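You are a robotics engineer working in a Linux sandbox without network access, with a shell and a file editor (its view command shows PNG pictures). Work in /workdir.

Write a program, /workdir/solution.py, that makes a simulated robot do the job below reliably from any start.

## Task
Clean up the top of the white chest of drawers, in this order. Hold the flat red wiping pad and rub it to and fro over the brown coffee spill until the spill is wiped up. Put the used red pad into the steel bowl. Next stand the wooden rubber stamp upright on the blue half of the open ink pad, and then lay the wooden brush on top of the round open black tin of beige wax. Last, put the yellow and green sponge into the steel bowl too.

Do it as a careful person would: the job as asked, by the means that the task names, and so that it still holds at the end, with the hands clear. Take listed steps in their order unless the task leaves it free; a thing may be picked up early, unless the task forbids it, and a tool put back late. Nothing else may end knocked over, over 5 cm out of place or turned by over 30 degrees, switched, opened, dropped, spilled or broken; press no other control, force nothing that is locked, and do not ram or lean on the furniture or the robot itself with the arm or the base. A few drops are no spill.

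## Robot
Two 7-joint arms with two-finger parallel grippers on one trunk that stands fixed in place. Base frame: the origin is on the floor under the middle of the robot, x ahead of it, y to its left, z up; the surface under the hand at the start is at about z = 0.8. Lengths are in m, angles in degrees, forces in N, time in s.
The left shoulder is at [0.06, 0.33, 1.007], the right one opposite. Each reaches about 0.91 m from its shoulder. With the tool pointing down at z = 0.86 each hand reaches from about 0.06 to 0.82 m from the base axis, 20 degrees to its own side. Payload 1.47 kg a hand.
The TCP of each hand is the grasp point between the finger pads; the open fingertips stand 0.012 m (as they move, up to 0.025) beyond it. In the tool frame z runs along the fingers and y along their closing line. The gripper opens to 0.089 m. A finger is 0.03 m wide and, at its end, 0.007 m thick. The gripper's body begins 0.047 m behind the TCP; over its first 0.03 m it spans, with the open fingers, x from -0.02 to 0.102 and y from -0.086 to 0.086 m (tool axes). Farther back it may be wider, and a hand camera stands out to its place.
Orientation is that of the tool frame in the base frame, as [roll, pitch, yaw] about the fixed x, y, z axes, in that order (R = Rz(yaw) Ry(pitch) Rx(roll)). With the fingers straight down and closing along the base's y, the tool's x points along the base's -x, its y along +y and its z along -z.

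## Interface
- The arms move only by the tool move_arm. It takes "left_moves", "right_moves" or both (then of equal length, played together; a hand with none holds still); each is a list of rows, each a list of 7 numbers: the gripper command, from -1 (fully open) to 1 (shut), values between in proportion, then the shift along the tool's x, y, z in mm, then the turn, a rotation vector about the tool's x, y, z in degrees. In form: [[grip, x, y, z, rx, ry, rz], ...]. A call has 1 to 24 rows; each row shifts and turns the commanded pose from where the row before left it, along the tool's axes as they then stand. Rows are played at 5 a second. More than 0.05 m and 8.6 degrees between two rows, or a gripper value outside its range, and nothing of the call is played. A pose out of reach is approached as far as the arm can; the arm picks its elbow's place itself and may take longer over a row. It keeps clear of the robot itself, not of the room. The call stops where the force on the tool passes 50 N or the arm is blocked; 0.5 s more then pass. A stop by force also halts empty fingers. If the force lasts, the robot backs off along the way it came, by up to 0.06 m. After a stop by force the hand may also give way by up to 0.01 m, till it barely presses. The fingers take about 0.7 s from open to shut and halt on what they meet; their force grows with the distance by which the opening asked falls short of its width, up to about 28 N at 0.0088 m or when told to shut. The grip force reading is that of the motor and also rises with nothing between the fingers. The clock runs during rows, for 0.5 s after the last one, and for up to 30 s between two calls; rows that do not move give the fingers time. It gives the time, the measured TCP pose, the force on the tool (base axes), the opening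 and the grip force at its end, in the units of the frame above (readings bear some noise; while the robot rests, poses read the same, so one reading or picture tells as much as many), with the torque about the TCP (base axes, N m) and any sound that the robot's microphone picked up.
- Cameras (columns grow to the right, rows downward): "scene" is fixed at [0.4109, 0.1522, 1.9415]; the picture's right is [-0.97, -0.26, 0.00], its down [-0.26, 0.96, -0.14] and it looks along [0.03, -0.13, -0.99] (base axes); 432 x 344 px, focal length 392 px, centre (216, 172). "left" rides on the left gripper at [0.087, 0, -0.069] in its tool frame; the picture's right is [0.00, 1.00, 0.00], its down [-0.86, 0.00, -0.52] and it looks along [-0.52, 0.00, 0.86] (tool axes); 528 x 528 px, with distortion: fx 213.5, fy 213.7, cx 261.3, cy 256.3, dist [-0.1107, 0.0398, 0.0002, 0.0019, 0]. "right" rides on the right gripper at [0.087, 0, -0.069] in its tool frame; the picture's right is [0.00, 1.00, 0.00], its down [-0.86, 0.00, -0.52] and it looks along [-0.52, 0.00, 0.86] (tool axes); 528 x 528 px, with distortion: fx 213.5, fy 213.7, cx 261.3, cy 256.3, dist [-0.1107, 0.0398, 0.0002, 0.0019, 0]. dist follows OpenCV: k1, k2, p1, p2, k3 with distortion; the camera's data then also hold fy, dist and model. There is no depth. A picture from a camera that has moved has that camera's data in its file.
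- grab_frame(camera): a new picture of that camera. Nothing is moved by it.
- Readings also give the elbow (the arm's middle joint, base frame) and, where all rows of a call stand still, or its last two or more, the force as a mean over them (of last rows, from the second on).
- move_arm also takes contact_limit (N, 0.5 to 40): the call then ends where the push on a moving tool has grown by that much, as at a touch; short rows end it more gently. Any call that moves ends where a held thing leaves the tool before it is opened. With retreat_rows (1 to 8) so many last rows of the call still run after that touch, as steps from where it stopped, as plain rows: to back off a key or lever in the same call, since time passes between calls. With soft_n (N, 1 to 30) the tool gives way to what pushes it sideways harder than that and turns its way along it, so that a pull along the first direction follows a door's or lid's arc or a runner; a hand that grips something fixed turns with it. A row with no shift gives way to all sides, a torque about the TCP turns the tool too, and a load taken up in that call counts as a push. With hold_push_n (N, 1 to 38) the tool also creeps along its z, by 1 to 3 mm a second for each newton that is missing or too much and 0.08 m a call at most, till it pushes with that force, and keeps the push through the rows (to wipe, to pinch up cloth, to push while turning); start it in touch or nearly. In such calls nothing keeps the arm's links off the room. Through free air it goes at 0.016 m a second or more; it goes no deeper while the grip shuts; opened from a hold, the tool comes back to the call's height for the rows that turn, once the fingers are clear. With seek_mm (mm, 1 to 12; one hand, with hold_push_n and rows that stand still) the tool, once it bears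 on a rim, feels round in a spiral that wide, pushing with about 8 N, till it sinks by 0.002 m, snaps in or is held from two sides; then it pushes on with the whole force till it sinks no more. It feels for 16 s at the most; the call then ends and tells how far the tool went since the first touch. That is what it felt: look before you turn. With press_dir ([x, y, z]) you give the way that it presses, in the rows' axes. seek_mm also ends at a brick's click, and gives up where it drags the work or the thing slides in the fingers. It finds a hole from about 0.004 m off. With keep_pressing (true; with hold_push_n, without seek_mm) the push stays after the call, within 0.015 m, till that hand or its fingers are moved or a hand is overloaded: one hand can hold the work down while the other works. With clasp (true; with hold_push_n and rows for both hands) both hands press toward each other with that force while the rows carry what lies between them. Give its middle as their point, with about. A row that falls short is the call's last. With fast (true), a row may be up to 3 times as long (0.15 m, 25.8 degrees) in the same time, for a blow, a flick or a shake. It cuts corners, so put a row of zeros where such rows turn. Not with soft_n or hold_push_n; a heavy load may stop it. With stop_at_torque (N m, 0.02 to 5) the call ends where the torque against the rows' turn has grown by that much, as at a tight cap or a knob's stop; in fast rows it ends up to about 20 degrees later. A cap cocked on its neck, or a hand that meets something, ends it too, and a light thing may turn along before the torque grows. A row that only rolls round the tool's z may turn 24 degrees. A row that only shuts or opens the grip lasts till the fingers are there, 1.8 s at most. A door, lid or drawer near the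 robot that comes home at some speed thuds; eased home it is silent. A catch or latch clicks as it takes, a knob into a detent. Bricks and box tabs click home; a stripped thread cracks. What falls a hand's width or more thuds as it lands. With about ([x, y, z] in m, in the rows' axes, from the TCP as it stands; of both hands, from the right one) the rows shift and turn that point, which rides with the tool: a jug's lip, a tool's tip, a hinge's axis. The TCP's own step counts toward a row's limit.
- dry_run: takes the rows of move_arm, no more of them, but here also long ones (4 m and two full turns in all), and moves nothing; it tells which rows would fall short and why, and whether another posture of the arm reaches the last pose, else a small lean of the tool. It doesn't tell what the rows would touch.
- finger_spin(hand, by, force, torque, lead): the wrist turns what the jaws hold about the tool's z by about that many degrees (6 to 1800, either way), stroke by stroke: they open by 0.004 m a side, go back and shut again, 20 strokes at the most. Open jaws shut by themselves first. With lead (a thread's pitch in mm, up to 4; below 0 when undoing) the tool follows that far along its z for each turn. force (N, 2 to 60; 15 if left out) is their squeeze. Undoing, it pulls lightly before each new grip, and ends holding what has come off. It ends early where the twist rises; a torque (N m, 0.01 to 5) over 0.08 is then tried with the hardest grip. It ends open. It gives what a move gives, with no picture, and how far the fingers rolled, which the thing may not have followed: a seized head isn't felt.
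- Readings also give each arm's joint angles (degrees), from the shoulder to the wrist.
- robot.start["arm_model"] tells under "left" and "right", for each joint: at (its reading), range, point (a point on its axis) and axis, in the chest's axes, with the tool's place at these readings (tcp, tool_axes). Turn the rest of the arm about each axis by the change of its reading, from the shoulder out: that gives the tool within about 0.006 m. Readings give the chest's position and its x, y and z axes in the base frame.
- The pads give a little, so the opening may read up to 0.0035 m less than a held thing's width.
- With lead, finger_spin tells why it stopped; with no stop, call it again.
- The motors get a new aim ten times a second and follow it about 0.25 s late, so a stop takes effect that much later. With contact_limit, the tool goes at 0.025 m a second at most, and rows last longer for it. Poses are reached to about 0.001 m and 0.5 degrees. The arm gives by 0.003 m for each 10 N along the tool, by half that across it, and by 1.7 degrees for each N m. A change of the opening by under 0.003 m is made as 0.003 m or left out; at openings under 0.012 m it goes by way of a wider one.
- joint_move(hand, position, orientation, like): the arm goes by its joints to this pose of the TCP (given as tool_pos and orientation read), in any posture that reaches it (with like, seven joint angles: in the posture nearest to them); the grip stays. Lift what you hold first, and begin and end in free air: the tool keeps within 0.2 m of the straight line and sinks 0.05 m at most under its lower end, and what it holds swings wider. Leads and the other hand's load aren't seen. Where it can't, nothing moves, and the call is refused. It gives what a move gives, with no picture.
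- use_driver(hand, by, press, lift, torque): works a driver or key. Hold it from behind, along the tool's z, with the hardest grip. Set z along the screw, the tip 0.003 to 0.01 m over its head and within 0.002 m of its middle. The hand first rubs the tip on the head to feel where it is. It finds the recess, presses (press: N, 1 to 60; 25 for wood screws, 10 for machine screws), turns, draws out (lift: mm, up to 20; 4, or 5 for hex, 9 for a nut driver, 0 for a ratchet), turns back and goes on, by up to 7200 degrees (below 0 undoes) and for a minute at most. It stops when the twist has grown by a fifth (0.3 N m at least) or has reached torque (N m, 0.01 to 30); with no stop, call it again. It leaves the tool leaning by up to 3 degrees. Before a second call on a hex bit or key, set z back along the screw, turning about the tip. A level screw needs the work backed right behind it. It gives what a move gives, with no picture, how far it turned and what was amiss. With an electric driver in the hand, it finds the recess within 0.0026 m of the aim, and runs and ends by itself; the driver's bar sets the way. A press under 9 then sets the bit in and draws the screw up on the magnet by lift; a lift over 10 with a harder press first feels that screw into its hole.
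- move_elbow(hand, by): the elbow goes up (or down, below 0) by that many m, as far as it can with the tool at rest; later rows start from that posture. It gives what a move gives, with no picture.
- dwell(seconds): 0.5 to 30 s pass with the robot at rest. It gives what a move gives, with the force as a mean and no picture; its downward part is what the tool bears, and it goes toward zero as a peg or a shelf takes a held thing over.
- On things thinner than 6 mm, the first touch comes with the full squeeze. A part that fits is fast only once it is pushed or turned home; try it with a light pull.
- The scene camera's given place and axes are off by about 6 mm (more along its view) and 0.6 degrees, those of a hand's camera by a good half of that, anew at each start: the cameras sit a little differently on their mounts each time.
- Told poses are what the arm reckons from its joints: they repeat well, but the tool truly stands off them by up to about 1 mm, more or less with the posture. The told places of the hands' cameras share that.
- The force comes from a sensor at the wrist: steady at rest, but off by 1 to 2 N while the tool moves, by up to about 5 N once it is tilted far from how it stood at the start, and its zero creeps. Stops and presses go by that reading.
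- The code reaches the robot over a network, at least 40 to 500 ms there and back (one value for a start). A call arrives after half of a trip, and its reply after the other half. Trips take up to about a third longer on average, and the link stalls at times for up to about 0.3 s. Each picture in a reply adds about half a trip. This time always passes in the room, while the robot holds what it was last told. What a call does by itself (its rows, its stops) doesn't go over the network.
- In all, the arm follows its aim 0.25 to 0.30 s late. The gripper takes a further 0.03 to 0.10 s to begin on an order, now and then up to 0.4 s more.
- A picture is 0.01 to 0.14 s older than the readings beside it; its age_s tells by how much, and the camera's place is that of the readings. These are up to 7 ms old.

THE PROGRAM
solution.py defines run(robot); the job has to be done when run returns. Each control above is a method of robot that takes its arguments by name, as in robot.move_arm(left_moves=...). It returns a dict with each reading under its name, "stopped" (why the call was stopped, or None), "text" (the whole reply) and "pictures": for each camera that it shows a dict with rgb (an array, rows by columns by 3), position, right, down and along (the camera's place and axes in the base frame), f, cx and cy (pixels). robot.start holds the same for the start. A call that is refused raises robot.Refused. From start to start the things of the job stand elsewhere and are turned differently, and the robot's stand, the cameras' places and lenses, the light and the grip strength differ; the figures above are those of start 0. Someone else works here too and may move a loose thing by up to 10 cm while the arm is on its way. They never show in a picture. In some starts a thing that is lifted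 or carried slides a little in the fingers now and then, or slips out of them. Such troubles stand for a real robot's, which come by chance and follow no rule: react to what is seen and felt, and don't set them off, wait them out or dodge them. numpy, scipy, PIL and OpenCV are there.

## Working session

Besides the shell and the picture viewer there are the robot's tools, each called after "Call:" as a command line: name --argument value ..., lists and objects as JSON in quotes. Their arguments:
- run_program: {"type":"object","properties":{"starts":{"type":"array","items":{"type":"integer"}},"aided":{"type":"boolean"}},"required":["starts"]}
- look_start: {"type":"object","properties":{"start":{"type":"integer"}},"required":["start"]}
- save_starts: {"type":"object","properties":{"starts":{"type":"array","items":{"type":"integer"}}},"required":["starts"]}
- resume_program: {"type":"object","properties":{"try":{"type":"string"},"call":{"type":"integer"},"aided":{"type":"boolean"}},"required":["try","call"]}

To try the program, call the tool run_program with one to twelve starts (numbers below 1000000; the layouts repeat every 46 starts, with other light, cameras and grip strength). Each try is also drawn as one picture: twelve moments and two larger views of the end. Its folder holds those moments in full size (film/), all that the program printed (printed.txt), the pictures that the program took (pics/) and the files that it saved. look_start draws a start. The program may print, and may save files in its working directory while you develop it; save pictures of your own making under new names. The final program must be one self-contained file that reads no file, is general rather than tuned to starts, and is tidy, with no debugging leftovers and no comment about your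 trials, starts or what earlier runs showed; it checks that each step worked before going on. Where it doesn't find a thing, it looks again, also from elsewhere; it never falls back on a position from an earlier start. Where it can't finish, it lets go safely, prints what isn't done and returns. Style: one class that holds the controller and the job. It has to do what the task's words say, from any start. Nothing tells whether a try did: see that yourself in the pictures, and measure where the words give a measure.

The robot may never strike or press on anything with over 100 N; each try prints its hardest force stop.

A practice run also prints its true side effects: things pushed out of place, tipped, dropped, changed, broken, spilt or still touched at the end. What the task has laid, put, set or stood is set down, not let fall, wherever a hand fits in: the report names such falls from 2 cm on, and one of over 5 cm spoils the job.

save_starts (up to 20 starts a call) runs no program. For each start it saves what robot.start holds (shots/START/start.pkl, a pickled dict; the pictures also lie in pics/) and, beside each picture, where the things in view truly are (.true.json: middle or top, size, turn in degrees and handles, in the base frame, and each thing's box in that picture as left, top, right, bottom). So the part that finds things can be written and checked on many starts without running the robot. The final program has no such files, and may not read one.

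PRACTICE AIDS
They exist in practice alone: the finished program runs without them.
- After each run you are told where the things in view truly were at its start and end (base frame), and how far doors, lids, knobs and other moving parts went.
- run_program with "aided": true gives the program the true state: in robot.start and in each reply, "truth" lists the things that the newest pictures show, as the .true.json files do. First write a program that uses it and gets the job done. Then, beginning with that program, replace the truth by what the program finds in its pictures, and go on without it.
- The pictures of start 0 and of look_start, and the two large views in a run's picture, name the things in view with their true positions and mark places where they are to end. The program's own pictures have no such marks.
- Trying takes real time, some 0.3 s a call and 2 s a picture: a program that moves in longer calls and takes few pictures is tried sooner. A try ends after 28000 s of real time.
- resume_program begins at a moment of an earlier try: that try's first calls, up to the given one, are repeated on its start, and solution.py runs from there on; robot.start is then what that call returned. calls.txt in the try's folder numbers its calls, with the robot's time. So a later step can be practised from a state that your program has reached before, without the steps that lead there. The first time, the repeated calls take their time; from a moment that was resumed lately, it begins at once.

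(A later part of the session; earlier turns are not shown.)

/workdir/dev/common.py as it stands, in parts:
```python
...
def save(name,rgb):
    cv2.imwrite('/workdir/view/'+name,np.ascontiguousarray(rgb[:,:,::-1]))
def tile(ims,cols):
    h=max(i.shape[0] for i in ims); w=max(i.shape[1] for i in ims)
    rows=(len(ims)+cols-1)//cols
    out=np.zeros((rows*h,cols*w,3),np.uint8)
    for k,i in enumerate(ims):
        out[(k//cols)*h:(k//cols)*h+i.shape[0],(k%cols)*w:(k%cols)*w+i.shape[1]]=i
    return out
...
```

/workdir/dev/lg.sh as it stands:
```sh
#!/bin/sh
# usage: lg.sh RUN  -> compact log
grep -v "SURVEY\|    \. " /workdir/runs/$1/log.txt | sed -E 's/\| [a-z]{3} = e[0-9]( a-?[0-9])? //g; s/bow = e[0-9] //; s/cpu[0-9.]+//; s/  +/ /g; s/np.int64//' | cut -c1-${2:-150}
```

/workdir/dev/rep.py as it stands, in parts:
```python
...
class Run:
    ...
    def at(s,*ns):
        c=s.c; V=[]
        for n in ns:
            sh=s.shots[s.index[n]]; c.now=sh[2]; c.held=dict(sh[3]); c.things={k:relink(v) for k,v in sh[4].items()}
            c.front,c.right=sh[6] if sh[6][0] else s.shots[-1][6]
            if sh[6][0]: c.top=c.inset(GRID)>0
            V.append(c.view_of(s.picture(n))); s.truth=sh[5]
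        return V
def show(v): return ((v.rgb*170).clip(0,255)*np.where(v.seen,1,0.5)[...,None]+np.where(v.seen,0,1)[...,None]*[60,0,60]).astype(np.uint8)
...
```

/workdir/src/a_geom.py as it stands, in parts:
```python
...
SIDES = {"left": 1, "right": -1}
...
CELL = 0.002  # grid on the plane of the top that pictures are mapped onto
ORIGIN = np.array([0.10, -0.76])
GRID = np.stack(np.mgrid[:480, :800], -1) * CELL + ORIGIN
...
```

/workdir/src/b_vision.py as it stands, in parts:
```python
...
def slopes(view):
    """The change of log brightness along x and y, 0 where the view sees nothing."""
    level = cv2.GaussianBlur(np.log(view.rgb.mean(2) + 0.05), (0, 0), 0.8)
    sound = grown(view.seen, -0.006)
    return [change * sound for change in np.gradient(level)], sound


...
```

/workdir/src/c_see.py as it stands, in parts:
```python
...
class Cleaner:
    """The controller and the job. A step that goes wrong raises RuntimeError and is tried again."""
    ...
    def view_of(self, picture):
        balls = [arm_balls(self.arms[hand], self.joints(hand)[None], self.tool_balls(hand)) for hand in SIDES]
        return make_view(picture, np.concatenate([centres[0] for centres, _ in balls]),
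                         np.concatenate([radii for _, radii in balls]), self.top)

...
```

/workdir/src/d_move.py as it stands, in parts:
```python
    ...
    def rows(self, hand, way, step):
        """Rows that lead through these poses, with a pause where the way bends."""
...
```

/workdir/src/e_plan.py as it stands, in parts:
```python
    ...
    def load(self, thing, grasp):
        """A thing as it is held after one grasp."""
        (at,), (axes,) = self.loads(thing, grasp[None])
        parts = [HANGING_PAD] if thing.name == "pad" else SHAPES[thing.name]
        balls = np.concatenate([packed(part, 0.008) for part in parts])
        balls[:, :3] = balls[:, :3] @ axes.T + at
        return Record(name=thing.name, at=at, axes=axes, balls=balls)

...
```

Call:
run_program --starts '[8,23,33,17,31,6]' --aided true

```text
start 8: the program ran to its end; ended at 196 s after 118 calls; force stops 0; side effects: none; picture: runs/025_start8/film.png
truly, at the start (base frame, m): scouring pad middle [0.378, -0.125, 0.805], turned -8.0 degrees; steel bowl middle [0.6, -0.27, 0.848], turned -90.0 degrees; rubber stamp middle [0.478, 0.169, 0.839], turned -87.0 degrees; ink pad middle [0.716, 0.118, 0.807], turned 41.0 degrees; pale wax brush middle [0.763, -0.168, 0.818], turned 18.0 degrees; open tin of shoe wax middle [0.663, -0.023, 0.809], turned 110.0 degrees; sponge middle [0.494, 0.277, 0.816]; proofer spray trigger middle [0.38, -0.351, 0.98], turned to -0.0 degrees (shut 0.0, open 20.0); job card middle [0.38, 0.3, 0.801], turned -85.0 degrees; proofer spray middle [0.38, -0.382, 0.912], turned -90.0 degrees; cream cleaner middle [0.626, -0.136, 1.513], turned -91.0 degrees; dial middle [0.66, 0.3, 0.848], turned to 0.0 degrees (shut 0.0, open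 355.0); ink pad lid middle [0.668, 0.173, 0.802], turned to 180.0 degrees (shut 0.0, open 180.0)
truly, at the end (base frame, m): scouring pad middle [0.616, -0.283, 0.828]; steel bowl middle [0.602, -0.272, 0.848], turned -90.0 degrees; rubber stamp middle [0.717, 0.123, 0.853], turned -138.0 degrees; ink pad middle [0.716, 0.118, 0.807], turned 41.0 degrees; pale wax brush middle [0.665, -0.027, 0.836], turned 10.0 degrees; open tin of shoe wax middle [0.662, -0.022, 0.809], turned 110.0 degrees; sponge middle [0.599, -0.26, 0.837], turned -46.0 degrees; proofer spray middle [0.38, -0.382, 0.912], turned -90.0 degrees; measuring jug middle [0.585, 0.44, 0.872], turned 0.0 degrees; job card middle [0.38, 0.3, 0.801], turned -85.0 degrees; navy shoelace middle [0.423, 0.477, 0.802]; dial middle [0.66, 0.3, 0.848], turned to 0.0 degrees (shut 0.0, open 355.0); kitchen timer middle [0.66, 0.3, 0.817], turned -90.0 degrees
truly, parts that move: proofer spray trigger turns from 0 (shut) to 20 (open) degrees: -0 at the start, -0 to -0 on the way, -0 at the end; dial turns from 0 (shut) to 355 (open) degrees: 0 at the start, 0 to 0 on the way, 0 at the end; ink pad lid turns from 0 (shut) to 180 (open) degrees: 180 at the start, 180 to 180 on the way, 180 at the end; top right supply chest drawer slides from 0 (shut) to 393 (open) mm: 0 at the start, 0 to 0 on the way, 0 at the end; second right supply chest drawer slides from 0 (shut) to 393 (open) mm: 0 at the start, 0 to 0 on the way, 0 at the end; top left supply chest drawer slides from 0 (shut) to 393 (open) mm: 0 at the start, 0 to 0 on the way, 0 at the end; hot tap turns from 0 (shut) to 85 (open) degrees: 0 at the start, 0 to 0 on the way, 0 at the end; second left supply chest drawer slides from 0 (shut) to 393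 (open) mm: 0 at the start, 0 to 0 on the way, 0 at the end
All done.

start 23: the program ran to its end; ended at 202 s after 119 calls; force stops 0; side effects: none; picture: runs/025_start23/film.png
truly, at the start (base frame, m): scouring pad middle [0.376, -0.154, 0.805], turned 53.0 degrees; steel bowl middle [0.638, -0.295, 0.848], turned -162.0 degrees; rubber stamp middle [0.364, -0.002, 0.839], turned -161.0 degrees; ink pad middle [0.606, 0.229, 0.807], turned -78.0 degrees; pale wax brush middle [0.765, -0.007, 0.818], turned -7.0 degrees; open tin of shoe wax middle [0.754, 0.124, 0.809], turned 12.0 degrees; sponge middle [0.471, 0.257, 0.816]; proofer spray trigger middle [0.38, -0.301, 0.98], turned to -0.0 degrees (shut 0.0, open 20.0); proofer spray middle [0.38, -0.332, 0.912], turned -90.0 degrees; job card middle [0.38, 0.35, 0.801], turned -85.0 degrees; cream cleaner middle [0.626, -0.086, 1.513], turned -91.0 degrees
truly, at the end (base frame, m): scouring pad middle [0.655, -0.315, 0.827]; steel bowl middle [0.644, -0.303, 0.848], turned -162.0 degrees; rubber stamp middle [0.607, 0.227, 0.853], turned -79.0 degrees; ink pad middle [0.606, 0.229, 0.807], turned -78.0 degrees; pale wax brush middle [0.741, 0.122, 0.836], turned -20.0 degrees; open tin of shoe wax middle [0.754, 0.124, 0.809], turned 12.0 degrees; sponge middle [0.636, -0.3, 0.836], turned 75.0 degrees; proofer spray trigger middle [0.38, -0.301, 0.98], turned to -0.0 degrees (shut 0.0, open 20.0); proofer spray middle [0.38, -0.332, 0.912], turned -90.0 degrees; job card middle [0.38, 0.35, 0.801], turned -85.0 degrees; measuring jug middle [0.585, 0.49, 0.872], turned 0.0 degrees; dial middle [0.66, 0.35, 0.848], turned to 0.0 degrees (shut 0.0, open 355.0); navy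 shoelace middle [0.423, 0.527, 0.802]; kitchen timer middle [0.66, 0.35, 0.817], turned -90.0 degrees
truly, parts that move: proofer spray trigger turns from 0 (shut) to 20 (open) degrees: -0 at the start, -0 to -0 on the way, -0 at the end; dial turns from 0 (shut) to 355 (open) degrees: 0 at the start, 0 to 0 on the way, 0 at the end; top right supply chest drawer slides from 0 (shut) to 393 (open) mm: 0 at the start, 0 to 0 on the way, 0 at the end; ink pad lid turns from 0 (shut) to 180 (open) degrees: 180 at the start, 180 to 180 on the way, 180 at the end; hot tap turns from 0 (shut) to 85 (open) degrees: 0 at the start, 0 to 0 on the way, 0 at the end; tap spout turns from 0 (shut) to 60 (open) degrees: 0 at the start, 0 to 0 on the way, 0 at the end
All done.

start 33: the program ran to its end; ended at 215 s after 126 calls; force stops 0; side effects: none; picture: runs/025_start33/film.png
truly, at the start (base frame, m): scouring pad middle [0.44, -0.16, 0.805], turned -90.0 degrees; steel bowl middle [0.634, -0.21, 0.848], turned -98.0 degrees; rubber stamp middle [0.645, 0.02, 0.839], turned 13.0 degrees; ink pad middle [0.496, 0.172, 0.807], turned -170.0 degrees; pale wax brush middle [0.729, 0.151, 0.818], turned -141.0 degrees; open tin of shoe wax middle [0.792, -0.007, 0.809], turned 48.0 degrees; sponge middle [0.613, 0.304, 0.816]; proofer spray trigger middle [0.43, -0.351, 0.98], turned to -0.0 degrees (shut 0.0, open 20.0); proofer spray middle [0.43, -0.382, 0.912], turned -90.0 degrees; ink pad lid middle [0.509, 0.1, 0.802], turned to 180.0 degrees (shut 0.0, open 180.0); job card middle [0.43, 0.3, 0.801], turned -85.0 degrees
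truly, at the end (base frame, m): scouring pad middle [0.632, -0.219, 0.826]; steel bowl middle [0.634, -0.21, 0.848], turned -98.0 degrees; rubber stamp middle [0.495, 0.169, 0.853], turned 12.0 degrees; ink pad middle [0.496, 0.172, 0.807], turned -170.0 degrees; pale wax brush middle [0.782, -0.015, 0.836], turned -140.0 degrees; open tin of shoe wax middle [0.792, -0.007, 0.809], turned 48.0 degrees; sponge middle [0.629, -0.205, 0.838], turned -47.0 degrees; proofer spray trigger middle [0.43, -0.351, 0.98], turned to -0.0 degrees (shut 0.0, open 20.0); proofer spray middle [0.43, -0.382, 0.912], turned -90.0 degrees; job card middle [0.43, 0.3, 0.801], turned -85.0 degrees; measuring jug middle [0.635, 0.44, 0.872], turned 0.0 degrees; navy shoelace middle [0.473, 0.477, 0.802]; ink pad lid middle [0.509, 0.1, 0.802], turned to 180.0 degrees (shut 0.0, open 180.0); dial middle [0.71, 0.3, 0.848], turned to 0.0 degrees (shut 0.0, open 355.0)
truly, parts that move: proofer spray trigger turns from 0 (shut) to 20 (open) degrees: -0 at the start, -0 to -0 on the way, -0 at the end; ink pad lid turns from 0 (shut) to 180 (open) degrees: 180 at the start, 180 to 180 on the way, 180 at the end; dial turns from 0 (shut) to 355 (open) degrees: 0 at the start, 0 to 0 on the way, 0 at the end; top right supply chest drawer slides from 0 (shut) to 393 (open) mm: 0 at the start, 0 to 0 on the way, 0 at the end
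All done.

start 17: the program ran to its end; ended at 203 s after 108 calls; force stops 0; side effects: none; picture: runs/025_start17/film.png
truly, at the start (base frame, m): scouring pad middle [0.335, -0.204, 0.805], turned 80.0 degrees; steel bowl middle [0.6, -0.36, 0.848], turned -91.0 degrees; rubber stamp middle [0.293, 0.222, 0.839], turned 0.0 degrees; ink pad middle [0.309, 0.097, 0.807], turned 1.0 degrees; pale wax brush middle [0.553, -0.158, 0.818], turned -24.0 degrees; open tin of shoe wax middle [0.677, -0.183, 0.809], turned 96.0 degrees; sponge middle [0.441, 0.295, 0.816]; ink pad lid middle [0.307, 0.17, 0.802], turned to 180.0 degrees (shut 0.0, open 180.0); proofer spray middle [0.474, -0.4, 0.85], turned -151.0 degrees; job card middle [0.33, 0.3, 0.801], turned -85.0 degrees; dial middle [0.61, 0.3, 0.848], turned to 0.0 degrees (shut 0.0, open 355.0); kitchen timer middle [0.61, 0.3, 0.817], turned -90.0 degrees
truly, at the end (base frame, m): scouring pad middle [0.6, -0.355, 0.822]; steel bowl middle [0.6, -0.359, 0.848], turned -91.0 degrees; rubber stamp middle [0.31, 0.097, 0.853], turned 2.0 degrees; ink pad middle [0.309, 0.097, 0.807], turned 1.0 degrees; pale wax brush middle [0.676, -0.185, 0.836], turned 40.0 degrees; open tin of shoe wax middle [0.677, -0.183, 0.809], turned 96.0 degrees; sponge middle [0.602, -0.363, 0.838], turned -114.0 degrees; proofer spray middle [0.474, -0.4, 0.85], turned -151.0 degrees; measuring jug middle [0.535, 0.44, 0.872], turned 0.0 degrees; job card middle [0.33, 0.3, 0.801], turned -85.0 degrees; dial middle [0.61, 0.3, 0.848], turned to 0.0 degrees (shut 0.0, open 355.0); navy shoelace middle [0.373, 0.477, 0.802]; ink pad lid middle [0.307, 0.17, 0.802], turned to 180.0 degrees (shut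 0.0, open 180.0); kitchen timer middle [0.61, 0.3, 0.817], turned -90.0 degrees
truly, parts that move: ink pad lid turns from 0 (shut) to 180 (open) degrees: 180 at the start, 180 to 180 on the way, 180 at the end; dial turns from 0 (shut) to 355 (open) degrees: 0 at the start, 0 to 0 on the way, 0 at the end; top right supply chest drawer slides from 0 (shut) to 393 (open) mm: 0 at the start, 0 to 0 on the way, 0 at the end; second right supply chest drawer slides from 0 (shut) to 393 (open) mm: 0 at the start, 0 to 0 on the way, 0 at the end; top left supply chest drawer slides from 0 (shut) to 393 (open) mm: 0 at the start, 0 to 0 on the way, 0 at the end; second left supply chest drawer slides from 0 (shut) to 393 (open) mm: 0 at the start, 0 to 0 on the way, 0 at the end; hot tap turns from 0 (shut) to 85 (open) degrees: 0 at the start, 0 to 0 on the way, 0 at the end; tap spout turns from 0 (shut) to 60 (open) degrees: 0 at the start, 0 to 0 on the way, 0 at the end
All done.

start 31: the program ran to its end; ended at 209 s after 123 calls; force stops 0; side effects: none; picture: runs/025_start31/film.png
truly, at the start (base frame, m): scouring pad middle [0.391, -0.269, 0.805], turned 0.0 degrees; steel bowl middle [0.627, -0.326, 0.848], turned 169.0 degrees; rubber stamp middle [0.49, 0.133, 0.839], turned 37.0 degrees; ink pad middle [0.645, 0.144, 0.807], turned -45.0 degrees; pale wax brush middle [0.642, -0.076, 0.818], turned 5.0 degrees; open tin of shoe wax middle [0.767, -0.058, 0.809], turned 78.0 degrees; sponge middle [0.614, 0.274, 0.816]; proofer spray trigger middle [0.43, -0.351, 0.98], turned to -0.0 degrees (shut 0.0, open 20.0); proofer spray middle [0.43, -0.382, 0.912], turned -90.0 degrees; job card middle [0.43, 0.3, 0.801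], turned -85.0 degrees
truly, at the end (base frame, m): scouring pad middle [0.632, -0.319, 0.827]; steel bowl middle [0.627, -0.326, 0.848], turned 169.0 degrees; rubber stamp middle [0.647, 0.145, 0.853], turned -43.0 degrees; ink pad middle [0.645, 0.144, 0.807], turned -45.0 degrees; pale wax brush middle [0.767, -0.058, 0.836], turned -40.0 degrees; open tin of shoe wax middle [0.767, -0.058, 0.809], turned 79.0 degrees; sponge middle [0.616, -0.336, 0.84], turned 69.0 degrees; proofer spray trigger middle [0.43, -0.351, 0.98], turned to -0.0 degrees (shut 0.0, open 20.0); proofer spray middle [0.43, -0.382, 0.912], turned -90.0 degrees; job card middle [0.43, 0.3, 0.801], turned -85.0 degrees; measuring jug middle [0.635, 0.44, 0.872], turned 0.0 degrees; navy shoelace middle [0.473, 0.477, 0.802]; dial middle [0.71, 0.3, 0.848], turned to 0.0 degrees (shut 0.0, open 355.0)
truly, parts that move: proofer spray trigger turns from 0 (shut) to 20 (open) degrees: -0 at the start, -0 to -0 on the way, -0 at the end; dial turns from 0 (shut) to 355 (open) degrees: 0 at the start, 0 to 0 on the way, 0 at the end; ink pad lid turns from 0 (shut) to 180 (open) degrees: 180 at the start, 180 to 180 on the way, 180 at the end; hot tap turns from 0 (shut) to 85 (open) degrees: 0 at the start, 0 to 0 on the way, 0 at the end
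All done.

start 6: the program ran to its end; ended at 405 s after 203 calls; force stops 0; side effects: none; picture: runs/025_start6/film.png
truly, at the start (base frame, m): scouring pad middle [0.337, -0.086, 0.805], turned 89.0 degrees; steel bowl middle [0.573, -0.305, 0.848], turned 161.0 degrees; rubber stamp middle [0.394, 0.205, 0.839], turned -129.0 degrees; ink pad middle [0.543, 0.162, 0.807], turned -169.0 degrees; pale wax brush middle [0.64, -0.088, 0.818], turned 104.0 degrees; open tin of shoe wax middle [0.726, 0.092, 0.809], turned -24.0 degrees; sponge middle [0.521, 0.299, 0.816]; proofer spray trigger middle [0.38, -0.351, 0.98], turned to -0.0 degrees (shut 0.0, open 20.0); job card middle [0.38, 0.3, 0.801], turned -85.0 degrees; cream cleaner middle [0.626, -0.136, 1.513], turned -91.0 degrees; ink pad lid middle [0.557, 0.091, 0.802], turned to 180.0 degrees (shut 0.0, open 180.0); proofer spray middle [0.38, -0.382, 0.912], turned -90.0 degrees
truly, at the end (base frame, m): scouring pad middle [0.577, -0.32, 0.829]; steel bowl middle [0.575, -0.309, 0.848], turned 161.0 degrees; rubber stamp middle [0.535, 0.165, 0.853], turned -170.0 degrees; ink pad middle [0.543, 0.162, 0.807], turned -169.0 degrees; pale wax brush middle [0.64, -0.088, 0.818], turned 104.0 degrees; open tin of shoe wax middle [0.726, 0.092, 0.809], turned -24.0 degrees; sponge middle [0.579, -0.307, 0.847], turned -90.0 degrees; proofer spray trigger middle [0.38, -0.351, 0.98], turned to -0.0 degrees (shut 0.0, open 20.0); proofer spray middle [0.38, -0.382, 0.912], turned -90.0 degrees; measuring jug middle [0.585, 0.44, 0.872], turned 0.0 degrees; job card middle [0.38, 0.3, 0.801], turned -85.0 degrees; navy shoelace middle [0.423, 0.477, 0.802]; dial middle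 [0.66, 0.3, 0.848], turned to 0.0 degrees (shut 0.0, open 355.0); kitchen timer middle [0.66, 0.3, 0.817], turned -90.0 degrees
truly, parts that move: proofer spray trigger turns from 0 (shut) to 20 (open) degrees: -0 at the start, -0 to -0 on the way, -0 at the end; ink pad lid turns from 0 (shut) to 180 (open) degrees: 180 at the start, 180 to 180 on the way, 180 at the end; dial turns from 0 (shut) to 355 (open) degrees: 0 at the start, 0 to 0 on the way, 0 at the end; top left supply chest drawer slides from 0 (shut) to 393 (open) mm: 0 at the start, 0 to 0 on the way, 0 at the end; top right supply chest drawer slides from 0 (shut) to 393 (open) mm: 0 at the start, 0 to 0 on the way, 0 at the end
Trouble: can't find the tin
Trouble: can't find the tin
Trouble: can't find the tin
Trouble: can't find the tin
Trouble: can't find the tin
Trouble: can't find the tin
Trouble: can't find the tin
Trouble: can't find the tin
Not done: the brush isn't at the tin
```

```bash
cd /workdir; for s in 8 23 33 17 31; do echo "== $s"; dev/lg.sh 025_start$s 170 | grep -v "^\[[0-9]* [0-9]*s\] see" | grep -i "trouble\|shove\|SEEK\|SIGHT\|PICK\|residue"; grep -c SHED runs/025_start$s/log.txt; done; echo; dev/lg.sh 025_start6 200 | head -50
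```

```text
== 8
[6 7s] PICK pad right [ 0.422 -0.133 0.825 82.5 0. 3.5 ] -> [ 0.604 -0.269 0.858 -0. -0. 0. ]
[24 45s] residue 0 known 1.0
[42 74s] PICK stamp left [ 0.478 0.165 0.858 0. 15. 0. ] -> [ 0.718 0.122 0.872 -53.25 15. -0. ]
[66 110s] SHOVE brush
[75 129s] shoved [-0.061 0.051 0. ]
[78 133s] PICK brush left [ 0.708 -0.114 0.831 280. 50. 0. ] -> [ 0.665 -0.026 0.849 20. 50. 0. ]
[100 163s] PICK sponge left [ 0.509 0.27 0.828 334. 0. 0. ] -> [ 0.608 -0.276 0.87 -45. 30. 0. ]
1
== 23
[6 7s] PICK pad right [ 0.35 -0.192 0.825 322.5 0. 3.5 ] -> [ 0.64 -0.299 0.858 -0. -0. 0. ]
[26 47s] residue 0 known 1.0
[44 77s] PICK stamp left [ 0.365 -0.003 0.858 285. 0. 0. ] -> [ 0.608 0.227 0.872 9. -0. 0. ]
[67 114s] SHOVE brush
[78 135s] shoved [-0.051 -0.061 0. ]
[81 138s] PICK brush right [ 0.717 -0.074 0.832 80.75 28. 0. ] -> [ 0.735 0.124 0.853 65.793 27.442 -12.416]
[100 168s] PICK sponge right [ 0.473 0.255 0.831 90.25 15. 0. ] -> [ 0.648 -0.304 0.86 0. -0. 0. ]
1
== 33
[6 7s] PICK pad right [ 0.444 -0.119 0.825 179.75 0. 3.5 ] -> [ 0.639 -0.211 0.858 15. -0. 0. ]
[26 54s] residue 0 known 1.0
[45 88s] PICK stamp left [ 0.646 0.019 0.858 345. 15. 0. ] -> [ 0.494 0.17 0.872 -18.25 15. 0. ]
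[64 114s] PICK brush left [ 0.722 0.161 0.832 309.5 40. 0. ] -> [ 0.774 0.004 0.85 -60. 40. 0. ]
[87 149s] PICK sponge left [ 0.614 0.311 0.828 280. 0. 0. ] -> [ 0.669 0.132 0.828 -30. -0. 0. ]
[108 181s] PICK sponge left [ 0.683 0.114 0.828 300. 0. 0. ] -> [ 0.64 -0.216 0.87 -45. 30. -0. ]
1
== 17
[6 7s] PICK pad right [ 0.342 -0.164 0.825 -10.75 0. -3.5 ] -> [ 0.6 -0.363 0.858 -0. -0. 0. ]
[28 55s] residue 0 known 1.0
[46 89s] PICK stamp right [ 0.294 0.219 0.858 60. 0. 0. ] -> [ 0.309 0.096 0.872 61.25 -0. 0. ]
[65 122s] PICK brush left [ 0.552 -0.157 0.832 247.5 40. 0. ] -> [ 0.682 -0.173 0.85 -50. 40. 0. ]
[75 142s] SIGHT tin
[89 163s] PICK sponge right [ 0.446 0.297 0.832 62. 28. 0. ] -> [ 0.612 -0.352 0.861 -0. 13. -0. ]
1
== 31
[6 7s] SHOVE pad
[14 24s] shoved [0.028 0.028 0. ]
[17 26s] SHOVE pad
[25 41s] shoved [0.028 0.028 0. ]
[28 44s] PICK pad right [ 0.401 -0.205 0.825 67.75 0. -3.5 ] -> [ 0.626 -0.331 0.858 -0. -0. 0. ]
[45 82s] residue 0 known 0.98
[63 113s] PICK stamp left [ 0.49 0.134 0.858 15. 0. 0. ] -> [ 0.647 0.143 0.872 -66.75 -0. 0. ]
[83 142s] PICK brush right [ 0.645 -0.077 0.832 94. 28. 0. ] -> [ 0.768 -0.058 0.85 50. 28. 0. ]
[104 172s] PICK sponge right [ 0.616 0.273 0.832 80.75 40. 0. ] -> [ 0.642 -0.322 0.865 15. 10. 0. ]
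1

[4 8s] see 4 bow q0.45 e7 | bot q0.56 e19! | tim q0.79 e8 | car q0.82 e5 | pad q0.88 e7 a0 | sta q0.77 e4 a1 | bru q0.82 e3 a3 | spo q0.83 e4 | ink q0.77 e5 a0 | tin - | jug q0.51 e27! 
[4 8s] top 0.216 -0.42 spill ((2472), array([0.46 , 0.001]))
[6 8s] see 2 pad = e7 a0 | tin - 
[6 8s] done: [] pad z 0.805
[6 8s] PICK pad right [ 0.331 -0.134 0.825 359. 0. 3.5 ] -> [ 0.578 -0.305 0.858 -0. -0. 0. ]
[11 20s] see 2 | pad q0.92 e3 a1 | tin - 
[16 34s] STROKE [ 0.467 -0.08 0.83 15. -0. 0. ] [0.443 0.011] covers 623 of 623
[26 56s] see 2 | tin - 
[26 56s] residue 0 known 1.0
[29 62s] see 2 | bru q0.91 e9 a0 | tin - 
[30 65s] LOWER pad [ 0.577 -0.305 0.858 15. -0. 0. ]
[31 71s] SHED
[44 91s] see 2 sta = e4 a1 | tin - 
[44 91s] done: ['pad'] pad z 0.838
[44 91s] PICK stamp left [0.39 0.203 0.858 0. 0. 0. ] -> [ 0.538 0.163 0.872 -41. -0. 0. ]
[47 96s] see 2 | sta q0.97 e4 a1 | tin - 
[54 109s] see 2 | tin - 
[55 112s] LOWER stamp [ 0.538 0.163 0.872 -41. -0. 0. ]
[60 119s] see 2 | sta q0.94 e5 a-2 | tin - 
[63 125s] see 2 sta = e5 a-2 | tin - 
[63 125s] done: ['pad', 'stamp'] pad z 0.838
[63 125s] SEEK {'tin'}
[66 132s] see 3 sta q0.81 e6 a-1 | bru q0.97 e7 a2 | spo q0.95 e7 | tin - 
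[69 139s] see 4 sta q0.74 e6 a-1 | bru q0.98 e8 a2 | spo q0.90 e8 | tin - 
[72 145s] see 5 sta q0.82 e5 a-0 | bru q0.95 e6 a2 | spo q0.89 e7 | tin - 
[75 152s] see 6 sta q0.75 e4 a0 | bru q0.96 e6 a2 | spo q0.87 e7 | tin - 
[76 152s] see 1 sta = e4 a0 | tin - 
[76 152s] TROUBLE can't find the tin ['advance', 'seek', 'seek']
[78 152s] see 2 sta = e4 a0 | tin - 
[78 152s] done: ['pad', 'stamp'] pad z 0.838
[78 152s] SEEK {'tin'}
[81 162s] see 3 sta = e4 a0 | tin - 
[84 168s] see 4 sta = e4 a0 | spo q0.90 e7 | tin - 
[87 174s] see 5 sta q0.82 e5 a-1 | bru q0.95 e6 a2 | spo q0.90 e7 | tin - 
[90 182s] see 6 sta q0.75 e5 a-1 | bru q0.96 e6 a2 | spo q0.87 e7 | tin - 
[91 182s] see 1 sta = e5 a-1 | tin - 
[91 182s] TROUBLE can't find the tin ['advance', 'seek', 'seek']
[93 182s] see 2 sta = e5 a-1 | tin - 
[93 182s] done: ['pad', 'stamp'] pad z 0.838
[93 182s] SEEK {'tin'}
[96 190s] see 3 sta = e5 a-1 | tin - 
[99 197s] see 4 sta = e5 a-1 | spo q0.90 e8 | tin - 
[102 204s] see 5 sta q0.82 e5 a-0 | bru q0.96 e7 a2 | spo q0.90 e7 | tin - 
[105 210s] see 6 sta q0.75 e4 a-0 | bru q0.96 e6 a2 | spo q0.87 e7 | tin - 
[106 210s] see 1 sta = e4 a-0 | tin - 
[106 210s] TROUBLE can't find the tin ['advance', 'seek', 'seek']
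[108 210s] see 2 sta = e4 a-0 | tin - 
[108 210s] done: ['pad', 'stamp'] pad z 0.838
[108 210s] SEEK {'tin'}
[111 219s] see 3 sta = e4 a-0 | tin - 
```

View /workdir/runs/025_start6/film.png

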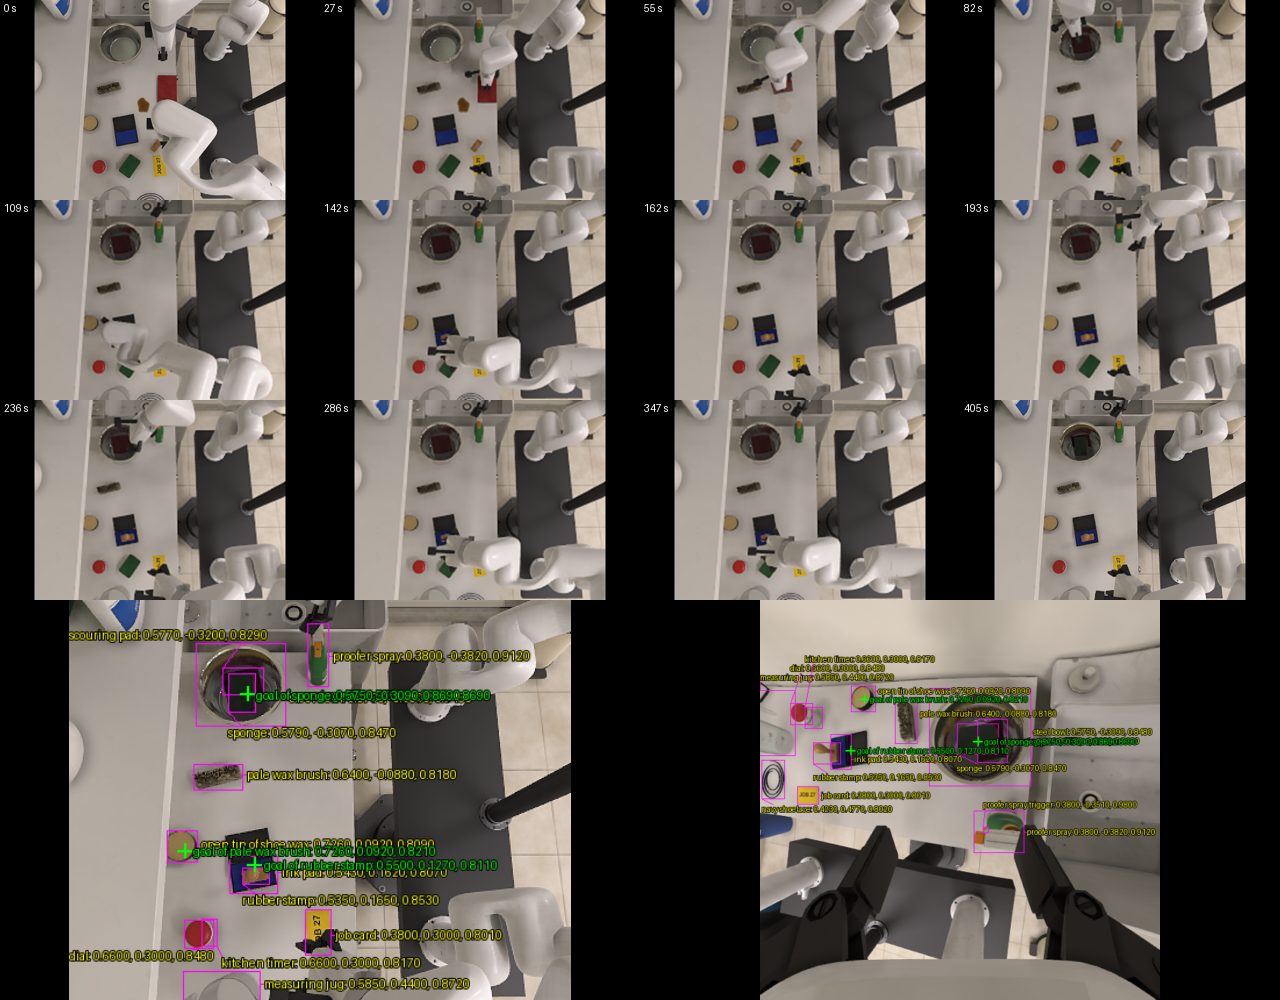

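```bash
cd /workdir; cat > /tmp/t1.py <<'EOF'
exec(open('/workdir/dev/rep.py').read())
R=Run('025_start6'); V=R.at(-1,-2,3,4)
ims=[]
for v in V:
    im=np.ascontiguousarray(show(v))
    for x,col in ((0.216,(255,0,0)),(0.706,(255,0,0)),(0.29,(0,255,0)),(0.78,(0,255,0))):
        i=int((x-ORIGIN[0])/CELL); im[i,::3]=col
    ims.append(im[::-1,::-1])
save('m.png',tile(ims,2))
EOF
python3 /tmp/t1.py; grep -h "\] top" runs/0[12]*/log.txt | cut -c1-40 | tr '\n' ';' | cut -c1-1500
```

```text
[4 7s] top 0.34 -0.4 spill (np.int64(249;[4 7s] top 0.336 -0.45 spill (np.int64(3;[4 7s] top 0.292 -0.51 spill (np.int64(2;[4 7s] top 0.29 -0.454 spill (np.int64(3;[4 7s] top 0.29 -0.434 spill (np.int64(3;[4 7s] top 0.288 -0.448 spill (np.int64(;[4 7s] top 0.338 -0.5 spill (np.int64(32;[4 7s] top 0.294 -0.45 spill (np.int64(2;[4 7s] top 0.292 -0.51 spill (np.int64(2;[4 7s] top 0.29 -0.434 spill (np.int64(3;[4 7s] top 0.242 -0.444 spill (np.int64(;[4 7s] top 0.29 -0.4 spill (np.int64(255;[4 7s] top 0.25 -0.446 spill (np.int64(2;[4 7s] top 0.288 -0.45 spill (np.int64(2;[4 7s] top 0.34 -0.452 spill (np.int64(3;[4 7s] top 0.25 -0.446 spill (np.int64(2;[4 7s] top 0.292 -0.376 spill (np.int64(;[4 7s] top 0.246 -0.446 spill (np.int64(;[4 7s] top 0.342 -0.448 spill (np.int64(;[4 7s] top 0.292 -0.45 spill (np.int64(2;[4 7s] top 0.294 -0.404 spill (np.int64(;[4 7s] top 0.25 -0.446 spill (np.int64(2;[4 7s] top 0.292 -0.376 spill (np.int64(;[4 7s] top 0.34 -0.452 spill (np.int64(3;[4 7s] top 0.342 -0.448 spill (np.int64(;[4 8s] top 0.216 -0.42 spill (np.int64(2;[4 7s] top 0.294 -0.45 spill (np.int64(2;
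```

View /workdir/view/m.png

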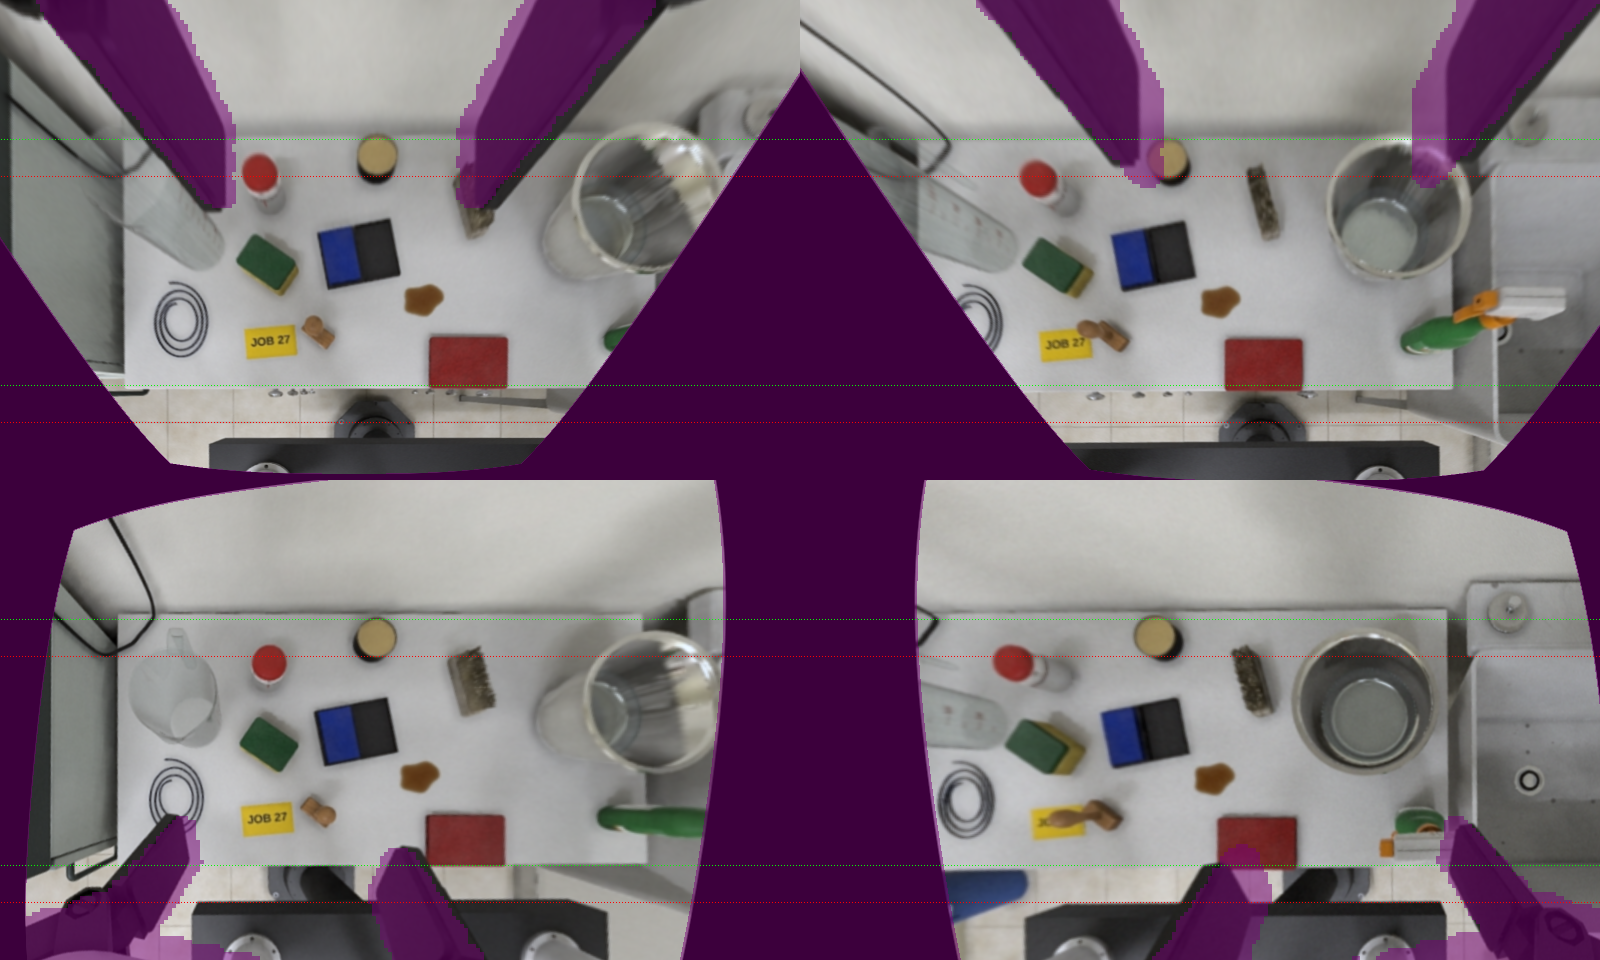

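```bash
cd /workdir; cat > /tmp/t2.py <<'EOF'
exec(open('/workdir/dev/rep.py').read())
# cache edge profiles for all runs (4 views) and all saved starts (2 views)
def profiles(views):
    out=[]
    for axis,across in ((0,(-0.3,0.4)),(1,(0.36,0.7))):
        other=GRID[...,1-axis]; rows=[]
        for view in views:
            change,sound=slopes(view); usable=sound&(other>across[0])&(other<across[1])
            rows.append([(change[axis].clip(-0.04,0.04)*usable).sum(1-axis),(change[axis].clip(-0.015,0.015)*usable).sum(1-axis),(usable&(view.hsv[1]<0.07)&(np.abs(view.hsv[2]-1)<0.2)).sum(1-axis),usable.sum(1-axis)])
        out.append(np.array(rows))
    return out
D={}; seen=set()
runs=[os.path.basename(os.path.dirname(f)) for f in sorted(glob.glob('/workdir/runs/*/shots.pkl'))]
for run in runs[::-1]:
    st=int(run.split('start')[1])
    if st in seen or int(run[:3])<12 or int(run[:3]) in (15,16,17,19,21,22,24): continue
    seen.add(st); R=Run(run); V=R.at(-1,-2,3,4)
    off=np.array(R.shots[-1][5]['job card']['centre'][:2])-[0.43,0.35]
    D['r%d'%st]=(profiles(V),off+[0.34,-0.40])
for st in sorted(int(os.path.basename(p)) for p in glob.glob('/workdir/shots/*')):
    d,T=load(st); c=Cleaner(Record(start=d)); V=[c.view_of(d['pictures'][h]) for h in SIDES]
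    off=np.array(T['job card']['centre'][:2])-[0.43,0.35] if 'job card' in T else np.array(T['proofer spray']['centre'][:2])-[0.43,-0.332]
    D['s%d'%st]=(profiles(V),off+[0.34,-0.40])
pickle.dump(D,open('/tmp/edges.pkl','wb')); print(len(D))
X=GRID[:,0,0]; Y=GRID[0,:,1]
for k,(P,tr) in D.items():
    if k[0]!='r': continue
    o=[]
    for axis,line,pos in ((0,X,0),(0,X,0.495),(1,Y,0),(1,Y,1.04)):
        o.append(' '.join('%3.0f(%+.0f)'%(1000*(line[i]-tr[axis]-pos),p[0][i]) for p in P[axis] for i in [np.argmax(np.abs(p[0])*(np.abs(line-tr[axis]-pos)<0.028))]))
    print(k,' | '.join(o))
EOF
python3 /tmp/t2.py
```

```text
79
r8  -6(+13)  -8(+11)   0(+6)  -2(+4) |  -1(-4)  -5(-4)   5(-11)  13(+11) | -16(+1)  -8(+5) -28(-3)   4(+6) |  -2(-7)  -8(-1)   8(-7)   0(-3)
r6 -10(+7) -16(+5)   2(+3)  -2(+3) |   1(-6)  -1(-7)   5(-14)   9(-14) |  26(+1) -28(-4) -28(-1)  -6(+6) |   0(-7)  10(-2)  10(-7) -26(+0)
r33 -18(+8) -14(+7)   4(+12)  -2(+8) |  25(+4)  17(+4)  11(-13)  -5(-13) | -10(+4)  -6(+5) -10(+4)  -4(+5) |   0(-7)   2(-1)   6(-7) -18(-5)
r31 -16(+7) -20(+5)  -0(+11)  -0(+7) |  -7(-6)  23(+3)  -1(-14)   5(-14) |   4(+2)  -4(+3)  -2(+3) -10(+5) |  -2(-7)  -6(-0)  -2(-7)   0(-1)
r23  -6(+13)   0(+7) -10(+7)  -4(+4) |  11(-5)  23(+6)  19(+11)  21(+10) |  -6(+4) -16(-4) -24(+5) -28(-4) |  16(-6) -1400(+0)   2(-7) -1400(-0)
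r17  -2(+8)  -4(+6) -10(+8) -26(+5) |  -7(-9)   7(-7)  15(+13)  17(+13) |  -4(+2) -24(-3)   6(+2) -28(-4) |  -8(-7) -26(-0)   4(-7) -16(-1)
r45  -8(+9) -14(+9)   0(+7) -12(-2) |  -9(-7)  -3(-4)   1(-13)  25(+10) |  12(+4) -20(-3)  -8(+5) -12(+4) |   4(-7) -26(-0)  -6(-7) -1400(+2)
r42  -6(+9)   0(+6)   0(+6)  -4(+2) |  -5(-5)  27(+3)  15(+13)   9(+11) |  -8(+3)  -2(+3)  -6(+4)   6(+6) |  -2(-7) -18(-0)   0(-7)   0(-3)
r25  -4(+8)   6(+7) -26(+8) -26(+6) |  -1(-11)  -1(-6)  -1(-14)  -5(-14) | -10(-2) -16(-2) -28(-2)   4(+4) |   0(-7) -1350(+0)   6(-7)  -8(-4)
r18  -6(+12)  -6(+11)   0(+5)   0(+4) |  -7(-6)  -5(-8)  15(+13)  13(+10) |  10(+4) -20(-4)  -6(+4) -22(-5) |   2(-7)  -6(-3)  -2(-7)   2(-1)
r12  -8(+11)  -4(+11)   2(+8)  -6(+4) |  -7(-7)   1(-6)   7(-14)   7(+11) |  -6(+5)  -6(+3)  -8(+4) -24(-5) |  -2(-7) -1400(+0)   2(-7) -1400(-0)
r9   2(+10)  -6(+7) -24(+8) -26(+6) |   1(-10)  -1(-8)  -5(-14)   1(-12) |  14(+1) -20(-4) -22(-1) -10(+4) |   2(-7)   4(-1)  -8(-7)   4(-3)
r3  -8(+9) -10(+11)  -2(+4)  -6(+3) |  -1(-8)  -1(-7)   9(-13)   7(-13) |   2(+4) -22(-3) -26(+3) -26(-5) |  16(-7)   0(-2)   2(-7)  12(-2)
r10   0(+13)  -6(+7)   0(+7)  -4(+5) |  17(+5)  19(+5)   5(+14)  11(+12) |   6(+1) -12(-3)  14(+2) -16(+6) |  -6(-7) -1300(-0)  -2(-7) -14(-7)
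r5 -22(+7)   8(-7)  -4(+13)  -4(+7) |  13(+5)  13(+4)   7(+13)   1(+12) |   2(+2)  -8(+5)   2(+5)   6(+5) |  -2(-7) -24(-3)   8(-7)  -4(-7)
r4  -6(+10)  -6(+7)  -8(+6)  -6(+3) |   7(-6)  23(+4)   7(+14)  -3(-11) |  -6(+2)  -8(+5)   8(+4)   2(+6) |   6(-7)  -4(-1)   4(-7)  -4(-3)
r2  -8(+13) -10(+10)  -2(+7)  -6(+4) |  -1(-7)  -5(-6)   3(-13)   5(-10) |  -8(+4) -12(+5)  -4(+4)   0(+6) |   0(-7)   2(-0)   4(-7)  -6(-1)
r1  -6(+8) -14(+7)  -6(+13)  -6(+9) |   7(-5)  -1(-5)  -9(-12)  -1(-10) |   2(+5)  -6(+5)  -4(+5)  -6(+5) |   6(-7)   2(-1)  -2(-7)   2(-3)
r0 -14(+7) -16(+7)  -4(+13)   2(+8) |   3(-6)  -9(-5)  -1(-14)   5(-10) | -10(+5)  -2(+4)   0(+4)   0(+6) |   2(-7)  -6(-0)   6(-7) -1400(-1)
```

```bash
cd /workdir; cat > /tmp/t3.py <<'EOF'
import pickle,numpy as np
from scipy.ndimage import maximum_filter1d as mx, gaussian_filter1d as ga
D=pickle.load(open('/tmp/edges.pkl','rb')); X=0.10+0.002*np.arange(480); Y=-0.76+0.002*np.arange(800)
def find(P,line,size,k,w,s,pw):
    E=ga(mx(np.abs(P[:,k]),w,axis=1).sum(0),s); span=round(size/0.002)
    plain=np.convolve(P[:,2].sum(0)/(P[:,3].sum(0)+1),np.ones(span)/span,'valid')[:-1]
    sc=np.sqrt(E[:-span]*E[span:])*plain**pw; return line[:len(sc)],sc
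for axis,line,sizes in ((0,X,(0.49,0.5,0.506)),(1,Y,(1.04,1.046))):
  for size in sizes:
    for k,w,s,pw in ((0,1,0.1,4),(0,1,4,4),(0,7,3,4),(1,7,3,4),(0,7,3,8),(0,11,3,4),(0,1,4,8)):
        out=[]
        for kind in 'rs':
            e=[];m=[]
            for n,(P,tr) in D.items():
                if n[0]!=kind: continue
                l,sc=find(P[axis],line,size,k,w,s,pw); e.append(1000*(l[sc.argmax()]-tr[axis]))
                near=np.abs(l-tr[axis])<0.03; m.append(sc[near].max()/sc[np.abs(l-tr[axis])>0.04].max())
            out.append(f'{kind}: err {np.min(e):4.0f}..{np.max(e):3.0f} med {np.median(e):3.0f} margin min {np.min(m):.2f} med {np.median(m):.2f}')
        print(axis,size,(k,w,s,pw),' | '.join(out))
EOF
python3 /tmp/t3.py
```

```text
0 0.49 (0, 1, 0.1, 4) r: err  -74.. 10 med   0 margin min 0.97 med 1.84 | s: err -162.. 42 med  -2 margin min 0.72 med 1.39
0 0.49 (0, 1, 4, 4) r: err   -2.. 10 med   2 margin min 1.17 med 1.82 | s: err -162..  4 med  -2 margin min 0.79 med 1.36
0 0.49 (0, 7, 3, 4) r: err   -2..  6 med   2 margin min 1.57 med 2.09 | s: err -160..  4 med  -2 margin min 0.80 med 1.62
0 0.49 (1, 7, 3, 4) r: err   -2..  8 med   2 margin min 1.13 med 1.77 | s: err  -22..  6 med  -0 margin min 1.14 med 1.69
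0 0.49 (0, 7, 3, 8) r: err   -2..  6 med   2 margin min 1.51 med 2.29 | s: err  -36..  4 med  -2 margin min 0.98 med 1.78
0 0.49 (0, 11, 3, 4) r: err   -2..  4 med   2 margin min 1.64 med 2.17 | s: err -158..  6 med  -2 margin min 0.80 med 1.67
0 0.49 (0, 1, 4, 8) r: err   -2.. 10 med   2 margin min 1.14 med 1.92 | s: err -158..322 med  -2 margin min 0.79 med 1.37
0 0.5 (0, 1, 0.1, 4) r: err   -8.. 10 med  -2 margin min 1.46 med 2.61 | s: err -168..  2 med  -6 margin min 0.71 med 1.91
0 0.5 (0, 1, 4, 4) r: err   -6..  4 med  -2 margin min 1.59 med 2.40 | s: err -166..  4 med  -6 margin min 0.96 med 1.61
0 0.5 (0, 7, 3, 4) r: err   -6..  2 med  -4 margin min 1.81 med 2.65 | s: err  -18..  0 med  -6 margin min 1.01 med 1.78
0 0.5 (1, 7, 3, 4) r: err   -6..  2 med  -2 margin min 1.56 med 2.20 | s: err  -16..  2 med  -4 margin min 1.26 med 1.89
0 0.5 (0, 7, 3, 8) r: err   -6.. -0 med  -4 margin min 1.66 med 3.03 | s: err  -42..  0 med  -6 margin min 0.98 med 1.99
0 0.5 (0, 11, 3, 4) r: err   -8.. -0 med  -4 margin min 1.82 med 2.70 | s: err -162..  2 med  -6 margin min 0.95 med 1.80
0 0.5 (0, 1, 4, 8) r: err   -6..  2 med  -2 margin min 1.39 med 2.27 | s: err -104..318 med  -6 margin min 0.90 med 1.70
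0 0.506 (0, 1, 0.1, 4) r: err  -12..  8 med  -6 margin min 1.77 med 2.78 | s: err -104..  4 med  -8 margin min 0.94 med 1.78
0 0.506 (0, 1, 4, 4) r: err   -8..  2 med  -4 margin min 1.71 med 2.44 | s: err  -22..  2 med  -6 margin min 1.04 med 1.77
0 0.506 (0, 7, 3, 4) r: err   -8..  0 med  -6 margin min 1.83 med 2.81 | s: err  -24..  0 med  -8 margin min 1.16 med 1.89
0 0.506 (1, 7, 3, 4) r: err   -8..  0 med  -4 margin min 1.53 med 2.42 | s: err  -12..  2 med  -4 margin min 1.27 med 2.11
0 0.506 (0, 7, 3, 8) r: err   -8..  0 med  -6 margin min 1.63 med 3.15 | s: err  -24..  0 med  -8 margin min 1.11 med 2.10
0 0.506 (0, 11, 3, 4) r: err   -8.. -2 med  -6 margin min 1.81 med 2.71 | s: err  -26..  0 med  -8 margin min 1.11 med 1.87
0 0.506 (0, 1, 4, 8) r: err   -8..  0 med  -4 margin min 1.32 med 2.75 | s: err  -22..312 med  -8 margin min 0.99 med 1.84
1 1.04 (0, 1, 0.1, 4) r: err  -10.. 30 med   0 margin min 1.33 med 2.99 | s: err  -24.. 44 med  -2 margin min 0.95 med 3.91
1 1.04 (0, 1, 4, 4) r: err   -8.. 24 med   2 margin min 1.22 med 2.71 | s: err  -10.. 18 med  -2 margin min 1.01 med 3.47
1 1.04 (0, 7, 3, 4) r: err   -6..  8 med   0 margin min 1.26 med 2.71 | s: err  -10.. 16 med  -2 margin min 1.31 med 3.46
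1 1.04 (1, 7, 3, 4) r: err   -6.. 26 med   0 margin min 1.18 med 1.93 | s: err  -10.. 26 med  -2 margin min 1.14 med 2.39
1 1.04 (0, 7, 3, 8) r: err   -6.. 10 med   0 margin min 1.27 med 3.10 | s: err  -10.. 16 med  -2 margin min 1.31 med 4.13
1 1.04 (0, 11, 3, 4) r: err   -6..  8 med   0 margin min 1.31 med 2.60 | s: err  -12.. 16 med  -2 margin min 1.32 med 3.27
1 1.04 (0, 1, 4, 8) r: err   -6.. 24 med   2 margin min 1.25 med 2.91 | s: err  -10.. 18 med  -1 margin min 1.04 med 4.05
1 1.046 (0, 1, 0.1, 4) r: err  -10..  8 med  -2 margin min 1.55 med 3.64 | s: err  -16..  8 med  -6 margin min 1.49 med 3.94
1 1.046 (0, 1, 4, 4) r: err  -10.. 22 med  -2 margin min 1.47 med 3.27 | s: err  -14.. 14 med  -4 margin min 1.26 med 4.23
1 1.046 (0, 7, 3, 4) r: err  -10..  4 med  -2 margin min 1.57 med 3.39 | s: err  -14..  6 med  -4 margin min 1.65 med 3.45
1 1.046 (1, 7, 3, 4) r: err  -10..  2 med  -4 margin min 1.29 med 2.15 | s: err  -16.. 16 med  -6 margin min 1.26 med 2.51
1 1.046 (0, 7, 3, 8) r: err  -10..  4 med  -2 margin min 1.60 med 3.89 | s: err  -14..  6 med  -4 margin min 1.67 med 4.71
1 1.046 (0, 11, 3, 4) r: err  -10..  2 med  -2 margin min 1.49 med 2.94 | s: err  -14..  4 med  -4 margin min 1.64 med 3.30
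1 1.046 (0, 1, 4, 8) r: err  -10.. 22 med  -2 margin min 1.50 med 3.75 | s: err  -14.. 14 med  -4 margin min 1.30 med 5.09
```

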